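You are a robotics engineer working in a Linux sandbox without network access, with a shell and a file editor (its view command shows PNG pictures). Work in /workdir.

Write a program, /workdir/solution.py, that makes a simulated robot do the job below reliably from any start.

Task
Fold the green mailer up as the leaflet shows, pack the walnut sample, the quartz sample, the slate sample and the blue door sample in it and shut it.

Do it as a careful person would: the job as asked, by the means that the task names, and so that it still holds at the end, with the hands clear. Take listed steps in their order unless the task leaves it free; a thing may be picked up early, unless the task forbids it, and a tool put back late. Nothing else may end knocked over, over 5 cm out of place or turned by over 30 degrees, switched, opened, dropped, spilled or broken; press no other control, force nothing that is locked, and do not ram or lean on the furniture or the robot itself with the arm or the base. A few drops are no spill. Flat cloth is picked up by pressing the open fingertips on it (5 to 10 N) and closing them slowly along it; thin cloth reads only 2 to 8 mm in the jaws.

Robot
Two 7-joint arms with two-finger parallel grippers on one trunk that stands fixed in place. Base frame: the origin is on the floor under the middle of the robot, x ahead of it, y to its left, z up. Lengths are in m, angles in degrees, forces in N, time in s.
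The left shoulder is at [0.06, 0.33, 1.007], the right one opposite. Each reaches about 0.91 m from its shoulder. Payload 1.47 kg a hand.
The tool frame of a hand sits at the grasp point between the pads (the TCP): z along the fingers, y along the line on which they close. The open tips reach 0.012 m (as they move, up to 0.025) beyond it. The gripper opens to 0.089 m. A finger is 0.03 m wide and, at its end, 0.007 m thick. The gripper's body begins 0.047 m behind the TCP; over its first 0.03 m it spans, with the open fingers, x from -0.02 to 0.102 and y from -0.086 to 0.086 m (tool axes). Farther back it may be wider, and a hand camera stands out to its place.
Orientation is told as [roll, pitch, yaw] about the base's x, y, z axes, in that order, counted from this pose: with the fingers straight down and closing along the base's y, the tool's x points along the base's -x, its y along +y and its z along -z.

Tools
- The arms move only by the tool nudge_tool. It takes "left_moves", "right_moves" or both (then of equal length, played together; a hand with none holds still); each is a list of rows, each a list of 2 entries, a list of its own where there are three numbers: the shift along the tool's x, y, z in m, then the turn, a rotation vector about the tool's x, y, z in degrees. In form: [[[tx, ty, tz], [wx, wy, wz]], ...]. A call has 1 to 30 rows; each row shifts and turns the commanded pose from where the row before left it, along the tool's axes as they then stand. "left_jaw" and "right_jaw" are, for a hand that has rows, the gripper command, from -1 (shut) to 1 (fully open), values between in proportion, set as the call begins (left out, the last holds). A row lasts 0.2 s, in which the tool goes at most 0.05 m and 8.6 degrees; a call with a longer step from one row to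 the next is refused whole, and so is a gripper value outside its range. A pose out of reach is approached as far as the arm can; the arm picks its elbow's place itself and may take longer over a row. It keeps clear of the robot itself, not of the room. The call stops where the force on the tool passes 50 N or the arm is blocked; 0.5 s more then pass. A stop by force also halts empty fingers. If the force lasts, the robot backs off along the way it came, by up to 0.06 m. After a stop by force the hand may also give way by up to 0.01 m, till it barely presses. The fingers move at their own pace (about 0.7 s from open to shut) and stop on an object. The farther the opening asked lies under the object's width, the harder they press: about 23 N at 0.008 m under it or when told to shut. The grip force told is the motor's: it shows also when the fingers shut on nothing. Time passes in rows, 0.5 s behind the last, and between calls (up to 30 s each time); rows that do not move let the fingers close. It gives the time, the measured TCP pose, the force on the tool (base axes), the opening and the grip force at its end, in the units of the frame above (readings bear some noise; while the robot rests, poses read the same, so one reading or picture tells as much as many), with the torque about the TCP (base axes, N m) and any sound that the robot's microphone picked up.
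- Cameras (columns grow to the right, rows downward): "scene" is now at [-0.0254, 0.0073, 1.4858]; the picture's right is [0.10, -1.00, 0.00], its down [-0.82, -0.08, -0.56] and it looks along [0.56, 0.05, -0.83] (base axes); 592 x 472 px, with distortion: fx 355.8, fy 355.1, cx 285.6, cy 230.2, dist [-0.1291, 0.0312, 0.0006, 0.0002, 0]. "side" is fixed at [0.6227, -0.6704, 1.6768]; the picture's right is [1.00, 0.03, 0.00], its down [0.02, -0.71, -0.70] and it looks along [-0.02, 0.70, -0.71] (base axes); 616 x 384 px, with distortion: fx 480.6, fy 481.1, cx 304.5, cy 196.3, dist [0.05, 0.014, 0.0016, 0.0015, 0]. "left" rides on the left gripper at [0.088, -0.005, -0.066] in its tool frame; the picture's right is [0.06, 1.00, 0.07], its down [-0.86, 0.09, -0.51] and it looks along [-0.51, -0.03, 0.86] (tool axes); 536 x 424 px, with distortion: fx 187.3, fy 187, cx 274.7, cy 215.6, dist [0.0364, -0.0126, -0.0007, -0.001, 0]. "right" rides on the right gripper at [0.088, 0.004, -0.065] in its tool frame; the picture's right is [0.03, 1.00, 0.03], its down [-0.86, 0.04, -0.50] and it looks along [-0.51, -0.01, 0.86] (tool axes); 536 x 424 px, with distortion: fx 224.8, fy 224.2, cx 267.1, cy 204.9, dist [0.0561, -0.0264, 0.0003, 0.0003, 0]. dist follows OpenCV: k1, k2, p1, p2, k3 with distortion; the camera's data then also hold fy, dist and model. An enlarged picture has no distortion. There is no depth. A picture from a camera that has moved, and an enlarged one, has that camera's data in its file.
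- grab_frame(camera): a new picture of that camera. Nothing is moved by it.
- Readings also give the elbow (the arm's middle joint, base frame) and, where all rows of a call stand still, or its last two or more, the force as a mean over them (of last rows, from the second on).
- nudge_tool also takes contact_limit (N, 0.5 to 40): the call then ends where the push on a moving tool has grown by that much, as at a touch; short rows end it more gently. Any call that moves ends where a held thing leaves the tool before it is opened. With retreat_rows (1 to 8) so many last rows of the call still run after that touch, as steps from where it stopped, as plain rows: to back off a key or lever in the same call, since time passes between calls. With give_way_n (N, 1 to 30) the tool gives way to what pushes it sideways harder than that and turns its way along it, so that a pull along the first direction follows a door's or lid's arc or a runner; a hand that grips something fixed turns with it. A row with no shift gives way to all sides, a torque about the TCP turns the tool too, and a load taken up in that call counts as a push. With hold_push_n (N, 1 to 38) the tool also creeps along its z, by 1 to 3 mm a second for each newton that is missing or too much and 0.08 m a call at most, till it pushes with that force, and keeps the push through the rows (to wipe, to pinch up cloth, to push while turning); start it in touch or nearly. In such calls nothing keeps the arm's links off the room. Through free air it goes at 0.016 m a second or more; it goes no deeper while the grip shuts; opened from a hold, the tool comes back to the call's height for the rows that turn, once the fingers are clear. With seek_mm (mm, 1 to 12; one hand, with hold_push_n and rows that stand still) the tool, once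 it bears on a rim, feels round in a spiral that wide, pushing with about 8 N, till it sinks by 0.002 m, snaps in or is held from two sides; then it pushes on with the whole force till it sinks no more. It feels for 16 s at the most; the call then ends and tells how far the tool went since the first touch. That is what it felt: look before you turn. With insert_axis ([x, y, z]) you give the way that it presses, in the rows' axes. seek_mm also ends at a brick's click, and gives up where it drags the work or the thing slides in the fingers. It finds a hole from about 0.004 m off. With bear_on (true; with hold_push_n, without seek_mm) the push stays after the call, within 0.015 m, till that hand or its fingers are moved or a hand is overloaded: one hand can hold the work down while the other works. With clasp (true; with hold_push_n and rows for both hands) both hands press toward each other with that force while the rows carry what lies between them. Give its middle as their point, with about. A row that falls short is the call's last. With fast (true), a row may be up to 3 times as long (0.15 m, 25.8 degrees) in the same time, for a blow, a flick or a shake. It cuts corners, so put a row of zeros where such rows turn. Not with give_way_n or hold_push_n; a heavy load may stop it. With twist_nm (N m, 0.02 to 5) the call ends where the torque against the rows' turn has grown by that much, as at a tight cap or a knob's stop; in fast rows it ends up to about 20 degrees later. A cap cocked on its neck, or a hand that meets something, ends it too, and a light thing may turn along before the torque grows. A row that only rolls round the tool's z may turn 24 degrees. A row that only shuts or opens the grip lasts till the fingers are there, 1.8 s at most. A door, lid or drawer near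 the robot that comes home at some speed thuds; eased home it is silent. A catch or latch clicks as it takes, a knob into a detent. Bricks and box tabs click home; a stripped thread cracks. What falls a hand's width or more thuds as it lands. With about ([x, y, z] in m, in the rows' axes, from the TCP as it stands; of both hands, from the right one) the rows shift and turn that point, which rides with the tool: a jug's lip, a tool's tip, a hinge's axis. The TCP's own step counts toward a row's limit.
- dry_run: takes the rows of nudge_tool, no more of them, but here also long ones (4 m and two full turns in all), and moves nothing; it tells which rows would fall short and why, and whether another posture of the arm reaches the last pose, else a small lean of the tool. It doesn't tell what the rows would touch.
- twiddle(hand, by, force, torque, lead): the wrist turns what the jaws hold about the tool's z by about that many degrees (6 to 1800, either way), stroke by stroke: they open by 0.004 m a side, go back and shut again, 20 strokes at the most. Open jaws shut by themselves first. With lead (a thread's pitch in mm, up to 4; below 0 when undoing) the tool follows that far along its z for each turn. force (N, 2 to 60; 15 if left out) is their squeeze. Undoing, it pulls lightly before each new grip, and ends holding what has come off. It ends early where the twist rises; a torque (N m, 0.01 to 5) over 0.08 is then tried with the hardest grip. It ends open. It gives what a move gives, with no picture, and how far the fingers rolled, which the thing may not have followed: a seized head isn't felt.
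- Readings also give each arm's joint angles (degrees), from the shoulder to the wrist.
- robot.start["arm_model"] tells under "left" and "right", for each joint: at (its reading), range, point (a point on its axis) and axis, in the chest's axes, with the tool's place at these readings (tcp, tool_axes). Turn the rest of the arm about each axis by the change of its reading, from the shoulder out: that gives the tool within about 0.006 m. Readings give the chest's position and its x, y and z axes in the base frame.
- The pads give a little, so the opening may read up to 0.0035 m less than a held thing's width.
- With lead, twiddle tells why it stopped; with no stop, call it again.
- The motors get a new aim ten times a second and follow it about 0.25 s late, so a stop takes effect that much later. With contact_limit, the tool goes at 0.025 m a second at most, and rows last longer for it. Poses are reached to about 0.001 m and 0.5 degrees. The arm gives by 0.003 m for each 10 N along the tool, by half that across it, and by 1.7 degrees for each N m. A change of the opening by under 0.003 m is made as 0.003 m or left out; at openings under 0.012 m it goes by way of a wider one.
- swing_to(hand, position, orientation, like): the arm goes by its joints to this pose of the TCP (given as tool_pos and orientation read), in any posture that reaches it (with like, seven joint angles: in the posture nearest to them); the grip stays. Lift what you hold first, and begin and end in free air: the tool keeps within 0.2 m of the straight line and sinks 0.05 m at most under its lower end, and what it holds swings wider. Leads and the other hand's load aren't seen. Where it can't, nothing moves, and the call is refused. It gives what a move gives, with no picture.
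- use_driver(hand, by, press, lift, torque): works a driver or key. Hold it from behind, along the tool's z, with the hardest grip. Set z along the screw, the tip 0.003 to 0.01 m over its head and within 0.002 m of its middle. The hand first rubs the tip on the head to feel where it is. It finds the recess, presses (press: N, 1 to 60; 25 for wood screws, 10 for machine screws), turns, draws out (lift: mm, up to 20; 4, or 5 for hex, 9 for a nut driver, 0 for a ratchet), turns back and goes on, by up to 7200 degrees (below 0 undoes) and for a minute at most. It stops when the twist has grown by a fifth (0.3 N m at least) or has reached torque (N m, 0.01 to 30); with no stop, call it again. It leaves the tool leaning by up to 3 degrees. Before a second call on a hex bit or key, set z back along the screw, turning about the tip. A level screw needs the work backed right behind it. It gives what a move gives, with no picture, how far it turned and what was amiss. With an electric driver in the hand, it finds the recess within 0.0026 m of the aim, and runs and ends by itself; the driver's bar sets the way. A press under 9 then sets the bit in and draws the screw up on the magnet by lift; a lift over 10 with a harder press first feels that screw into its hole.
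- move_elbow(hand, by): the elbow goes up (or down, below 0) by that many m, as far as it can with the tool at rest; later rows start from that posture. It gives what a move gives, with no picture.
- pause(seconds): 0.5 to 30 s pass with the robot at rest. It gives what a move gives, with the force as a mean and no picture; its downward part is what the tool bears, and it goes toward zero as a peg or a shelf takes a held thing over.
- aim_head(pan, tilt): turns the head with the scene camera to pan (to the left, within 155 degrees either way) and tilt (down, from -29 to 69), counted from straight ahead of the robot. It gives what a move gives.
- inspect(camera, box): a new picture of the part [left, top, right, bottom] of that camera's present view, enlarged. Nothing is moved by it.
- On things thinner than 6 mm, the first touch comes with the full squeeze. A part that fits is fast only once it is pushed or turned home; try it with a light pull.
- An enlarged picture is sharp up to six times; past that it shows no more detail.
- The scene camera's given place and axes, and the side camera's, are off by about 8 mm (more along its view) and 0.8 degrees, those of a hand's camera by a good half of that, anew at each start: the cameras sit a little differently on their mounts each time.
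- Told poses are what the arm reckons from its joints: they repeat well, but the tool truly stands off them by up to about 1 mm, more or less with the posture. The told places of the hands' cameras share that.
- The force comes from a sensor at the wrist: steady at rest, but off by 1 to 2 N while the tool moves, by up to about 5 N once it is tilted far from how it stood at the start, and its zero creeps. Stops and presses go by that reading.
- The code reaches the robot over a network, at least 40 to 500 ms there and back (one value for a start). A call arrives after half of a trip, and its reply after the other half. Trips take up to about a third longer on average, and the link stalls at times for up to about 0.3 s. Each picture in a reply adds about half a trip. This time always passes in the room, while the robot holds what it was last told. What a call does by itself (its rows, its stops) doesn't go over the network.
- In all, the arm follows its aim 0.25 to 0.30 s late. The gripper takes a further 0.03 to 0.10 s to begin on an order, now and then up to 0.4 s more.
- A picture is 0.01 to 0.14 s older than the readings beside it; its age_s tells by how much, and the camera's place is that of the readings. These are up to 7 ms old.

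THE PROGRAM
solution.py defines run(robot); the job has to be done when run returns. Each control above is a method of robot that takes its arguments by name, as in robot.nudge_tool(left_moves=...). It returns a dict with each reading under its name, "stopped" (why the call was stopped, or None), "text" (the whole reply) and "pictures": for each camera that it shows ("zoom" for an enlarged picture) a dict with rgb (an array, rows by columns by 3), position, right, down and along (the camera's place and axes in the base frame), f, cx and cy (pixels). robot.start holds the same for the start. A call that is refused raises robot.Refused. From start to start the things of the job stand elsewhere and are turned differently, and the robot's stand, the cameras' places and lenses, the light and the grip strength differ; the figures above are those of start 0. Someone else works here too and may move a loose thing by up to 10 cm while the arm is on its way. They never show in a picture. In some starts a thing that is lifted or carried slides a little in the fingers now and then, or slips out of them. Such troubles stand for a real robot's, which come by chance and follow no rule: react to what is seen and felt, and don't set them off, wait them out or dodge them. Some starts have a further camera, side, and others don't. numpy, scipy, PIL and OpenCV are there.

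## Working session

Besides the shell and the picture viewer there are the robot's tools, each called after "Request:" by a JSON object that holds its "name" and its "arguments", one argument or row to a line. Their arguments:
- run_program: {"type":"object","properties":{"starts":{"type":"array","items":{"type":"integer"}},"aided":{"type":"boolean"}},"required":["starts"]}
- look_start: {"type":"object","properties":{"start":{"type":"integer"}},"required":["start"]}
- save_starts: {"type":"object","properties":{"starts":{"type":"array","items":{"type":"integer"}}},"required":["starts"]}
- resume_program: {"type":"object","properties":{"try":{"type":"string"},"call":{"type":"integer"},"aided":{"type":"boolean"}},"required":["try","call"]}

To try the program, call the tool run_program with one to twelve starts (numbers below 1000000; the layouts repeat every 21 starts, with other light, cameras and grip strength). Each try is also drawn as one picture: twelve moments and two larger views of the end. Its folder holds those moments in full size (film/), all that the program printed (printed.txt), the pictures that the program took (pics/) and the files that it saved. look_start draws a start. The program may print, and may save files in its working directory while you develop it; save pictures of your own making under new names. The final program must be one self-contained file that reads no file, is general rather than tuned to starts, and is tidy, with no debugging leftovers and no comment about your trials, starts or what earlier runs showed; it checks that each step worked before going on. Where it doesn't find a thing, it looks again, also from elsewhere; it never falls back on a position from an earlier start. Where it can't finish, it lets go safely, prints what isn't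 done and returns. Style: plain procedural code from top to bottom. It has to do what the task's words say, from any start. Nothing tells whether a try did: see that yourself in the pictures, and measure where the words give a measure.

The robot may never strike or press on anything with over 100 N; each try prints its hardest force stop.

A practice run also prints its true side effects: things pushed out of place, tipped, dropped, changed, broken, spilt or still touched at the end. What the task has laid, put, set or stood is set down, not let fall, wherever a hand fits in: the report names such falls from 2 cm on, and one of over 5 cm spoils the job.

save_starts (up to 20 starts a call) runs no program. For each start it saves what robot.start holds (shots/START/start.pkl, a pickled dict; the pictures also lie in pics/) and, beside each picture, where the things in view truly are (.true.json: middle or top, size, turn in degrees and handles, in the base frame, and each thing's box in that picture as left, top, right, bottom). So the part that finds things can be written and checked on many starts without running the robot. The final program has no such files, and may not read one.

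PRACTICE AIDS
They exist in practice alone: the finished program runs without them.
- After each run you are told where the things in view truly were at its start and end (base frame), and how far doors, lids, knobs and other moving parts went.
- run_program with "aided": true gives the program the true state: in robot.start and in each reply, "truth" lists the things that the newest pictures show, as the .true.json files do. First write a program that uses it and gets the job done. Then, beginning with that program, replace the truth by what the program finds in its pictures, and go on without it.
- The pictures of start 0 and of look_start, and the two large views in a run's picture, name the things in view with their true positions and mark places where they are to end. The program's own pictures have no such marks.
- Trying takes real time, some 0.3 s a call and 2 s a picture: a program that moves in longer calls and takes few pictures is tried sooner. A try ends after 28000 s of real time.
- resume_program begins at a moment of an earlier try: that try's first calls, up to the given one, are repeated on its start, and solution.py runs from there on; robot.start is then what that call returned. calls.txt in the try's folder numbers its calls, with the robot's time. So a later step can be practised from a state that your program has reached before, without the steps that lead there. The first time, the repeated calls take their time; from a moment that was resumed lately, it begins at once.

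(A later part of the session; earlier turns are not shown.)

Request:
{"name": "run_program", "arguments": {
  "starts": [6,20],
  "aided": true
}}

```text
start 6: the program ran to its end; ended at 273 s after 125 calls; force stops 0; side effects: none; picture: runs/042_start6/film.png
truly, at the start (base frame, m): green mailer middle [0.619, 0.135, 0.744], turned 63.0 degrees; walnut sample middle [0.56, -0.145, 0.75], turned -46.0 degrees; green mailer inside top [0.616, 0.137, 0.745], turned 63.0 degrees; quartz sample middle [0.676, 0.413, 0.75], turned -103.0 degrees; slate sample middle [0.717, -0.145, 0.75], turned 170.0 degrees; blue door sample middle [0.531, 0.485, 0.75], turned 95.0 degrees; green mailer right lid wing middle [0.526, 0.304, 0.744], turned to 0.0 degrees (shut 90.0, open 0.0); green mailer left inner wall middle [0.532, -0.036, 0.744], turned to -0.0 degrees (shut 90.0, open 0.0); green mailer left wall top middle [0.547, -0.008, 0.744], turned to -0.0 degrees (shut 90.0, open 0.0); green mailer left outer wall middle [0.561, 0.021, 0.744], turned to -0.0 degrees (shut 90.0, open 0.0); green mailer right back ear middle [0.602, 0.275, 0.744], turned to 0.0 degrees (shut 90.0, open 0.0); green mailer tuck flap middle [0.41, 0.241, 0.744], turned to -0.0 degrees (shut 90.0, open 0.0); green mailer left back ear middle [0.495, 0.066, 0.744], turned to 0.0 degrees (shut 90.0, open 0.0); green mailer lid middle [0.477, 0.207, 0.744], turned to -0.0 degrees (shut 90.0, open 0.0); green mailer left front ear middle [0.636, -0.006, 0.744], turned to -0.0 degrees (shut 90.0, open 0.0); green mailer left lid wing middle [0.428, 0.111, 0.744], turned to 0.0 degrees (shut 90.0, open 0.0)
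truly, at the end (base frame, m): green mailer middle [0.471, 0.029, 0.744], turned -86.0 degrees; walnut sample middle [0.676, -0.24, 0.75], turned -45.0 degrees; green mailer inside top [0.475, 0.029, 0.746], turned -86.0 degrees; quartz sample middle [0.676, 0.413, 0.75], turned -103.0 degrees; slate sample middle [0.74, -0.33, 0.75], turned 170.0 degrees; blue door sample middle [0.531, 0.485, 0.75], turned 95.0 degrees; green mailer right inner wall middle [0.484, -0.162, 0.744], turned to -0.0 degrees (shut 90.0, open 0.0); green mailer left inner wall middle [0.457, 0.219, 0.744], turned to 0.0 degrees (shut 90.0, open 0.0); green mailer right wall top middle [0.482, -0.131, 0.744], turned to 0.0 degrees (shut 90.0, open 0.0); green mailer left wall top middle [0.459, 0.188, 0.744], turned to 0.0 degrees (shut 90.0, open 0.0); green mailer right outer wall middle [0.48, -0.099, 0.744], turned to 0.0 degrees (shut 90.0, open 0.0); green mailer left outer wall middle [0.462, 0.156, 0.744], turned to 0.0 degrees (shut 90.0, open 0.0); green mailer left back ear middle [0.541, 0.151, 0.744], turned to 0.0 degrees (shut 90.0, open 0.0); green mailer right back ear middle [0.558, -0.083, 0.744], turned to 0.2 degrees (shut 90.0, open 0.0); green mailer right front ear middle [0.4, -0.094, 0.744], turned to 0.1 degrees (shut 90.0, open 0.0); green mailer left lid wing middle [0.622, 0.148, 0.744], turned to 0.2 degrees (shut 90.0, open 0.0)
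truly, parts that move: green mailer right lid wing turns from 90 (shut) to 0 (open) degrees: 0 at the start, 0 to 0.2 on the way, 0.2 at the end; green mailer left inner wall turns from 90 (shut) to 0 (open) degrees: -0 at the start, -0 to -0 on the way, 0 at the end; green mailer left wall top turns from 90 (shut) to 0 (open) degrees: -0 at the start, -0 to -0 on the way, 0 at the end; green mailer left outer wall turns from 90 (shut) to 0 (open) degrees: -0 at the start, -0 to -0 on the way, 0 at the end; green mailer right back ear turns from 90 (shut) to 0 (open) degrees: 0 at the start, 0 to 0.2 on the way, 0.2 at the end; green mailer tuck flap turns from 90 (shut) to 0 (open) degrees: -0 at the start, -0 to -0 on the way, 0 at the end; green mailer left back ear turns from 90 (shut) to 0 (open) degrees: 0 at the start, 0 to 0.2 on the way, 0 at the end; green mailer lid turns from 90 (shut) to 0 (open) degrees: -0 at the start, -0 to -0 on the way, 0 at the end

start 20: the program ran to its end; ended at 255 s after 125 calls; force stops 0; side effects: none; picture: runs/042_start20/film.png
truly, at the start (base frame, m): green mailer middle [0.689, -0.317, 0.742], turned 61.0 degrees; walnut sample middle [0.409, -0.373, 0.749], turned -82.0 degrees; green mailer inside top [0.685, -0.315, 0.744], turned 61.0 degrees; quartz sample middle [0.651, -0.002, 0.749], turned -163.0 degrees; slate sample middle [0.552, -0.581, 0.749], turned 47.0 degrees; blue door sample middle [0.512, 0.059, 0.749], turned -53.0 degrees; green mailer right lid wing middle [0.601, -0.145, 0.742], turned to 0.0 degrees (shut 90.0, open 0.0); green mailer tuck flap middle [0.483, -0.203, 0.742], turned to -0.0 degrees (shut 90.0, open 0.0); green mailer left lid wing middle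 [0.497, -0.334, 0.742], turned to 0.0 degrees (shut 90.0, open 0.0); green mailer left inner wall middle [0.596, -0.484, 0.742], turned to -0.0 degrees (shut 90.0, open 0.0); green mailer left back ear middle [0.563, -0.381, 0.742], turned to 0.0 degrees (shut 90.0, open 0.0); green mailer lid middle [0.549, -0.24, 0.742], turned to -0.0 degrees (shut 90.0, open 0.0); green mailer left wall top middle [0.611, -0.457, 0.742], turned to -0.0 degrees (shut 90.0, open 0.0); green mailer left outer wall middle [0.627, -0.428, 0.742], turned to -0.0 degrees (shut 90.0, open 0.0); green mailer right back ear middle [0.676, -0.176, 0.742], turned to 0.0 degrees (shut 90.0, open 0.0); green mailer back wall middle [0.618, -0.278, 0.742], turned to -0.0 degrees (shut 90.0, open 0.0)
truly, at the end (base frame, m): green mailer middle [0.47, -0.036, 0.742], turned -100.0 degrees; walnut sample middle [0.409, -0.373, 0.749], turned -82.0 degrees; green mailer inside top [0.474, -0.037, 0.744], turned -100.0 degrees; quartz sample middle [0.732, 0.273, 0.749], turned -165.0 degrees; slate sample middle [0.552, -0.581, 0.749], turned 47.0 degrees; blue door sample middle [0.646, 0.232, 0.749], turned -55.0 degrees; green mailer left inner wall middle [0.504, 0.152, 0.742], turned to 0.0 degrees (shut 90.0, open 0.0); green mailer right inner wall middle [0.436, -0.224, 0.742], turned to 0.0 degrees (shut 90.0, open 0.0); green mailer left wall top middle [0.499, 0.121, 0.742], turned to -0.0 degrees (shut 90.0, open 0.0); green mailer right wall top middle [0.442, -0.194, 0.742], turned to 0.0 degrees (shut 90.0, open 0.0); green mailer left outer wall middle [0.493, 0.089, 0.742], turned to 0.0 degrees (shut 90.0, open 0.0); green mailer right back ear middle [0.527, -0.166, 0.742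], turned to 0.0 degrees (shut 90.0, open 0.0); green mailer left front ear middle [0.413, 0.093, 0.742], turned to 0.1 degrees (shut 90.0, open 0.0); green mailer right outer wall middle [0.448, -0.162, 0.742], turned to 0.0 degrees (shut 90.0, open 0.0); green mailer right lid wing middle [0.608, -0.171, 0.742], turned to 0.1 degrees (shut 90.0, open 0.0); green mailer left back ear middle [0.569, 0.065, 0.742], turned to 0.0 degrees (shut 90.0, open 0.0)
truly, parts that move: green mailer right lid wing turns from 90 (shut) to 0 (open) degrees: 0 at the start, 0 to 0.1 on the way, 0.1 at the end; green mailer tuck flap turns from 90 (shut) to 0 (open) degrees: -0 at the start, -0 to -0 on the way, 0 at the end; green mailer left lid wing turns from 90 (shut) to 0 (open) degrees: 0 at the start, 0 to 0.1 on the way, 0.1 at the end; green mailer left inner wall turns from 90 (shut) to 0 (open) degrees: -0 at the start, -0 to -0 on the way, 0 at the end; green mailer left back ear turns from 90 (shut) to 0 (open) degrees: 0 at the start, 0 to 0.2 on the way, 0 at the end; green mailer lid turns from 90 (shut) to 0 (open) degrees: -0 at the start, -0 to -0 on the way, 0 at the end; green mailer left wall top turns from 90 (shut) to 0 (open) degrees: -0 at the start, -0 to -0 on the way, -0 at the end; green mailer left outer wall turns from 90 (shut) to 0 (open) degrees: -0 at the start, -0 to 0.1 on the way, 0 at the end
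```

```bash
cd /workdir; for d in $(ls -d runs/* | tail -2); do echo $d; cut -c1-200 $d/log.txt; done
```

```text
runs/042_start20
#5 locate 0.88 672,-313,730 60.7 |4.4,-16.6,10.5,0.3
#10 locate 0.76 664,-309,740 60.7 |6.0,-24.8,0.2,0.5
#10 table edge 402 -13.0 ends -824,476 leaf 0.25 496,-162 -25
#12 sample scene 0.83 493,64 -55.0 b 19,-5 2
#13 sample scene 0.74 387,-363 -85.0 w 22,-10 3
#14 sample scene 0.79 525,-568 45.0 s 27,-13 2
#15 sample scene 0.68 630,2 15.0 q 21,-4 2
#15 park 493,64,740 -9 left -55 0 40 646,232,740 -55.0
#19 sample left 0.72 514,62 -50.0 b -2,-3 -3
#31 sample scene 0.83 627,234 -55.0 b 19,-2 0
#32 sample scene 0.75 387,-363 -85.0 w 22,-10 3
#33 sample scene 0.79 525,-568 45.0 s 27,-13 2
#34 sample scene 0.68 630,2 15.0 q 21,-4 2
#34 park 630,2,740 1 left 285 0 60 732,274,740 285.0
#37 sample left 0.61 654,-1 15.0 q -3,-1 2
#49 sample scene 0.83 627,234 -55.0 b 19,-2 0
#50 sample scene 0.75 387,-363 -85.0 w 22,-10 3
#51 sample scene 0.79 525,-568 45.0 s 27,-13 2
#52 sample scene 0.71 711,274 15.0 q 21,-1 0
#53 locate 0.73 664,-309,740 60.7 |5.9,-24.9,0.2,0.5
#55 press r 0.7,35.4,2.8 e 0.7,0.4,5.8 F -2.7,3.5,12.0 |6.3,-25.7,0.2,0.6
#56 drag r 150.2,257.9,2.7 e -0.3,-5.1,5.7 F -2.9,-3.4,10.8 |123.9,155.1,0.2,-4.6
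#58 locate 0.07 531,-90,740 52.7 |7.0,-67.1,0.4,3.4
#60 locate 0.84 568,-120,740 55.7 |7.4,-20.2,0.4,0.4
#62 press r 0.2,34.4,2.9 e 0.2,-0.6,5.9 F -5.0,2.7,13.4 |8.6,-20.7,0.4,0.4
#63 drag r 25.0,84.4,2.9 e 0.3,-4.3,5.9 F -1.7,-3.8,10.7 |27.3,20.1,0.4,-1.4
#65 locate 0.89 545,-80,740 53.8 |7.5,-18.9,0.5,0.6
#82 calibrate 0.90 edge 425 -13.0 |1.0,1.2,0.5,0.2 4.0,-7.3,6.7,0.5,0.1,-0.4 3.3,-0.7,-4.0,-0.1,-0.2,0.5 5.0,-1.4,11.3,0.3,-0.0,-0.2
#84 press l 23.1,116.5,6.8 e -0.6,-0.2,5.9 F -0.4,5.3,12.2 r -23.1,-46.1,6.6 e 0.6,0.5,5.7 F -2.9,3.0,10.0 |0.7,0.6,0.5,0.1
#85 drag l 96.0,47.2,7.0 e -0.2,-0.4,6.1 F -0.8,5.1,11.3 r -72.2,49.0,6.7 e 1.4,-5.0,5.8 F -1.2,-3.7,9.3 |-1.8,-3.3,0.5,-31.5
#87 locate 0.15 483,-87,740 -17.3 |80.8,21.8,0.7,39.8
#89 locate 1.00 567,-91,740 22.4 |0.2,1.3,0.7,0.1
#91 press l -23.5,116.2,6.9 e -0.7,-0.7,6.0 F -3.4,3.9,12.1 r 23.4,-46.5,6.7 e 0.5,0.4,5.8 F -3.5,-0.2,10.1 |0.6,1.2,0.7,0.3
#92 drag l 54.8,95.5,7.0 e -0.3,-0.4,6.1 F -2.4,4.8,10.0 r -87.6,7.2,6.8 e 5.2,-4.7,5.9 F 2.4,-5.1,9.6 |-4.7,0.9,0.7,-25.5
#94 locate 0.13 483,-64,740 -44.3 |76.2,35.4,0.8,41.0
#96 locate 1.00 562,-93,740 -3.5 |-0.4,1.6,0.8,0.2
#98 press l -57.5,97.3,7.1 e -1.1,-1.3,6.2 F -3.6,2.0,11.7 r 56.7,-27.4,6.9 e 0.3,1.2,6.0 F -4.3,-1.9,11.7 |-0.4,1.4,0.8,0.2
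#99 drag l 10.5,112.3,7.1 e -0.7,-0.5,6.2 F -4.7,3.2,11.6 r -79.1,-28.1,7.1 e 6.0,-0.8,6.2 F 4.9,-2.5,9.3 |-8.6,3.8,0.8,-25.7
#101 locate 0.10 498,-64,740 -74.6 |39.2,46.9,0.7,45.1
#103 locate 1.00 554,-91,740 -29.6 |-1.2,1.1,0.7,0.1
#105 press l -78.9,65.6,7.0 e -0.3,-1.7,6.1 F -5.2,0.1,11.5 r 77.7,3.2,6.8 e -0.9,0.6,5.9 F -2.8,-3.4,10.2 |-0.6,1.3,0.7,0.2
#106 drag l -31.8,107.5,7.0 e -0.2,-0.6,6.1 F -5.9,0.3,12.0 r -51.2,-58.9,6.9 e 5.2,1.2,6.0 F 5.0,-0.9,10.4 |-20.2,4.2,0.7,-30.4
#108 locate 0.09 504,-27,740 -104.9 |39.8,45.0,0.7,44.6
#110 locate 0.95 538,-79,740 -60.5 |-1.5,0.6,0.7,0.1
#112 press l -84.3,41.9,7.0 e 0.2,-2.2,6.1 F -4.3,-2.6,10.8 r 83.0,26.1,6.9 e -1.5,0.1,6.0 F -0.4,-3.9,10.3 |-1.1,0.8,0.7,0.3
#113 drag l -102.1,48.9,7.3 e 3.2,-1.1,6.4 F 1.4,-0.2,8.5 r 1.1,-81.9,6.7 e 3.8,3.7,5.8 F 4.8,2.7,10.2 |-50.6,-33.3,0.7,-27.1
#115 locate 0.92 482,-52,740 -88.1 |-1.3,-0.4,0.6,0.1
#117 press l -83.3,23.8,6.8 e 1.2,-1.8,5.9 F -3.0,-4.6,12.5 r 84.5,43.0,6.7 e -0.0,-1.4,5.8 F 1.8,-5.1,12.7 |-1.3,0.1,0.6,0.1
#118 drag l -89.3,30.7,7.2 e 4.0,-2.5,6.3 F 1.7,-4.3,11.2 r 75.4,7.2,6.7 e 1.3,3.7,5.8 F 2.5,3.6,9.3 |-12.7,-9.1,0.6,-9.2
#120 locate 0.91 472,-39,740 -98.1 |-1.0,-0.9,0.7,0.2
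#122 press l -82.1,17.3,6.9 e 1.4,-1.8,6.0 F -2.5,-5.3,13.5 r 83.1,50.1,6.9 e -0.4,-0.9,6.1 F 1.7,-4.2,11.0 |-1.2,-0.7,0.7,0.1
#123 drag l -82.6,19.3,7.0 e 3.2,-2.0,6.1 F 0.2,-5.2,13.3 r 83.4,41.0,7.0 e -0.1,3.6,6.2 F 0.4,3.6,7.1 |-2.1,-2.1,0.7,-1.6
#125 locate 0.91 471,-37,740 -100.4 |-1.0,-0.8,0.7,0.1
#125 END |-1.0,-0.8,0.7,0.1
254.2
runs/042_start6
#5 locate 0.90 610,143,741 63.2 |-3.0,-12.0,1.8,-0.2
#10 locate 0.91 609,142,742 63.1 |-1.8,-12.8,0.1,-0.1
#10 table edge 412 1.5 ends -540,760 leaf 0.23 490,68 18
#12 sample scene 0.89 522,495 -85.0 b 9,-10 0
#13 sample scene 0.80 549,-139 -45.0 w 11,-6 -1
#14 sample scene 0.79 703,-137 -10.0 s 14,-8 0
#15 sample scene 0.71 665,421 75.0 q 11,-8 2
#15 park 549,-139,742 -20 right 45 0 60 678,-238,742 45.0
#19 sample right 0.76 565,-146 -45.0 w -5,1 -1
#31 sample scene 0.89 522,495 -85.0 b 9,-10 0
#32 sample scene 0.79 703,-137 -10.0 s 14,-8 0
#33 sample scene 0.75 663,-232 -45.0 w 13,-8 0
#34 sample scene 0.71 665,421 75.0 q 11,-8 2
#34 park 703,-137,742 -17 right 80 0 60 741,-327,742 80.0
#37 sample right 0.83 721,-142 -10.0 s -4,-3 0
#49 sample scene 0.89 522,495 -85.0 b 9,-10 0
#50 sample scene 0.76 725,-321 -10.0 s 15,-9 0
#51 sample scene 0.75 663,-232 -45.0 w 13,-8 0
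#52 sample scene 0.71 665,421 75.0 q 11,-8 2
#53 locate 0.90 609,142,742 63.1 |-1.8,-12.7,0.1,-0.1
#55 press l 0.0,34.7,2.8 e 0.0,-0.3,5.8 F -0.3,6.1,15.1 |-1.7,-13.6,0.1,-0.2
#56 drag l -129.6,22.3,3.1 e 5.1,-2.5,6.1 F 5.2,1.2,12.8 |-106.0,-26.2,0.1,-0.4
#58 locate 0.88 573,42,742 62.9 |-1.2,-12.5,0.3,-0.2
#75 calibrate 0.89 edge 420 1.5 |0.4,0.6,0.3,0.4 0.2,-0.5,7.4,0.5,0.4,0.1 -2.3,3.4,3.6,0.0,0.0,-0.0 -3.3,1.7,2.7,-0.0,-0.1,-0.2
#77 press l 34.9,111.7,6.5 e -0.5,-0.6,5.6 F -1.3,5.8,13.1 r -34.9,-42.4,6.6 e 0.5,-0.2,5.7 F -2.2,1.2,7.0 |0.2,0.3,0.3,0.2
#78 drag l 59.2,27.0,6.8 e 1.9,-1.1,5.9 F 1.6,4.5,10.2 r -108.2,53.7,6.6 e 1.5,-5.7,5.7 F -0.6,-4.3,7.6 |-34.5,-17.3,0.3,-33.1
#80 locate 0.15 498,-11,742 -11.0 |80.7,21.6,0.6,40.2
#82 locate 0.99 582,-5,742 29.1 |-0.7,0.3,0.6,0.0
#84 press l -13.1,118.8,6.9 e 0.1,-0.2,6.1 F -2.8,3.8,11.8 r 13.9,-48.5,6.8 e 0.7,0.5,5.9 F -4.3,0.1,8.8 |-0.0,-0.0,0.6,0.1
#85 drag l 53.4,91.8,7.2 e 0.7,0.3,6.4 F -2.8,5.2,11.7 r -99.3,20.9,7.3 e 4.6,-4.5,6.4 F 2.1,-3.8,8.3 |-8.3,-2.4,0.6,-24.6
#87 locate 0.15 494,2,742 -35.6 |73.4,36.1,0.6,39.9
#89 locate 0.99 575,-12,742 4.2 |-0.3,0.2,0.6,0.1
#91 press l -48.0,105.3,6.9 e -0.8,-0.3,6.1 F -5.0,1.4,11.5 r 47.4,-34.7,6.8 e 0.1,0.9,6.0 F -4.2,-1.6,8.9 |-0.2,0.2,0.6,0.1
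#92 drag l 15.7,112.8,7.0 e 0.2,1.1,6.1 F -4.8,4.2,12.4 r -92.6,-15.6,6.7 e 6.0,-1.3,5.9 F 3.5,-3.5,8.9 |-4.9,2.2,0.6,-21.9
#94 locate 0.09 510,6,742 -63.0 |41.8,45.9,0.6,45.2
#96 locate 0.99 569,-10,742 -18.1 |0.2,-0.0,0.6,0.3
#98 press l -71.7,81.4,7.0 e -1.1,-1.0,6.1 F -5.7,0.0,12.1 r 70.2,-10.6,6.8 e -0.3,1.8,6.0 F -3.3,-1.9,8.6 |0.7,0.1,0.6,0.4
#99 drag l -23.6,110.3,7.0 e -1.1,0.9,6.1 F -5.7,1.8,11.6 r -73.2,-49.7,6.6 e 7.2,0.8,5.7 F 4.7,-2.1,9.2 |-14.9,2.7,0.6,-24.5
#101 locate 0.10 507,36,742 -88.4 |40.6,46.8,0.6,45.5
#103 locate 0.98 555,-3,742 -43.4 |0.2,-0.2,0.6,0.5
#105 press l -79.9,64.6,7.0 e -0.9,-2.0,6.1 F -5.8,-2.6,13.9 r 78.3,4.9,6.9 e -0.6,1.4,6.0 F -1.0,-3.8,8.8 |0.6,0.1,0.6,0.5
#106 drag l -93.1,68.1,7.2 e 0.9,1.1,6.3 F 0.0,1.7,9.5 r -35.0,-89.3,7.0 e 4.8,4.9,6.1 F 4.4,2.0,8.9 |-36.8,-20.1,0.6,-15.7
#108 locate 0.12 483,62,742 -91.7 |53.9,29.6,0.5,32.1
#110 locate 0.93 512,8,742 -60.0 |0.0,-0.4,0.5,0.4
#112 press l -83.8,53.6,6.8 e -1.5,-2.5,5.9 F -4.3,-4.4,13.0 r 81.9,14.0,6.7 e -0.4,0.1,5.8 F -0.5,-5.6,12.1 |0.1,-0.1,0.5,0.4
#113 drag l -86.0,61.2,7.1 e 0.8,-2.2,6.2 F -0.7,-3.8,11.3 r 35.1,-52.9,7.0 e 3.2,5.5,6.2 F 3.9,2.9,9.0 |-20.6,-15.7,0.5,-13.6
#115 locate 0.90 488,19,742 -74.2 |0.2,-0.5,0.6,0.3
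#117 press l -85.5,45.1,6.8 e -1.3,-1.6,6.0 F -2.7,-4.5,11.9 r 83.6,23.3,6.8 e -0.6,0.1,5.9 F 1.5,-5.3,11.7 |0.2,-0.4,0.6,0.4
#118 drag l -86.4,50.2,6.8 e 0.7,-1.8,5.9 F 0.5,-4.0,11.1 r 70.1,-10.9,6.6 e 1.6,5.4,5.8 F 2.7,3.2,9.2 |-9.6,-10.6,0.6,-8.1
#120 locate 0.89 475,27,742 -83.2 |0.5,-0.7,0.7,0.2
#122 press l -85.5,38.6,7.1 e -0.7,-2.2,6.2 F -2.9,-5.8,15.1 r 83.6,29.4,6.9 e -1.2,0.1,6.0 F 2.7,-6.0,14.3 |0.4,-0.7,0.7,0.2
#123 drag l -85.1,40.9,6.9 e 0.8,-3.0,6.0 F -1.6,-6.0,13.2 r 82.9,20.8,6.9 e 1.2,5.6,6.0 F 2.4,3.7,9.9 |-1.4,-2.6,0.7,-2.1
#125 locate 0.90 471,29,742 -86.2 |0.2,-0.6,0.6,0.3
#125 END |0.2,-0.6,0.6,0.3
272.3
```

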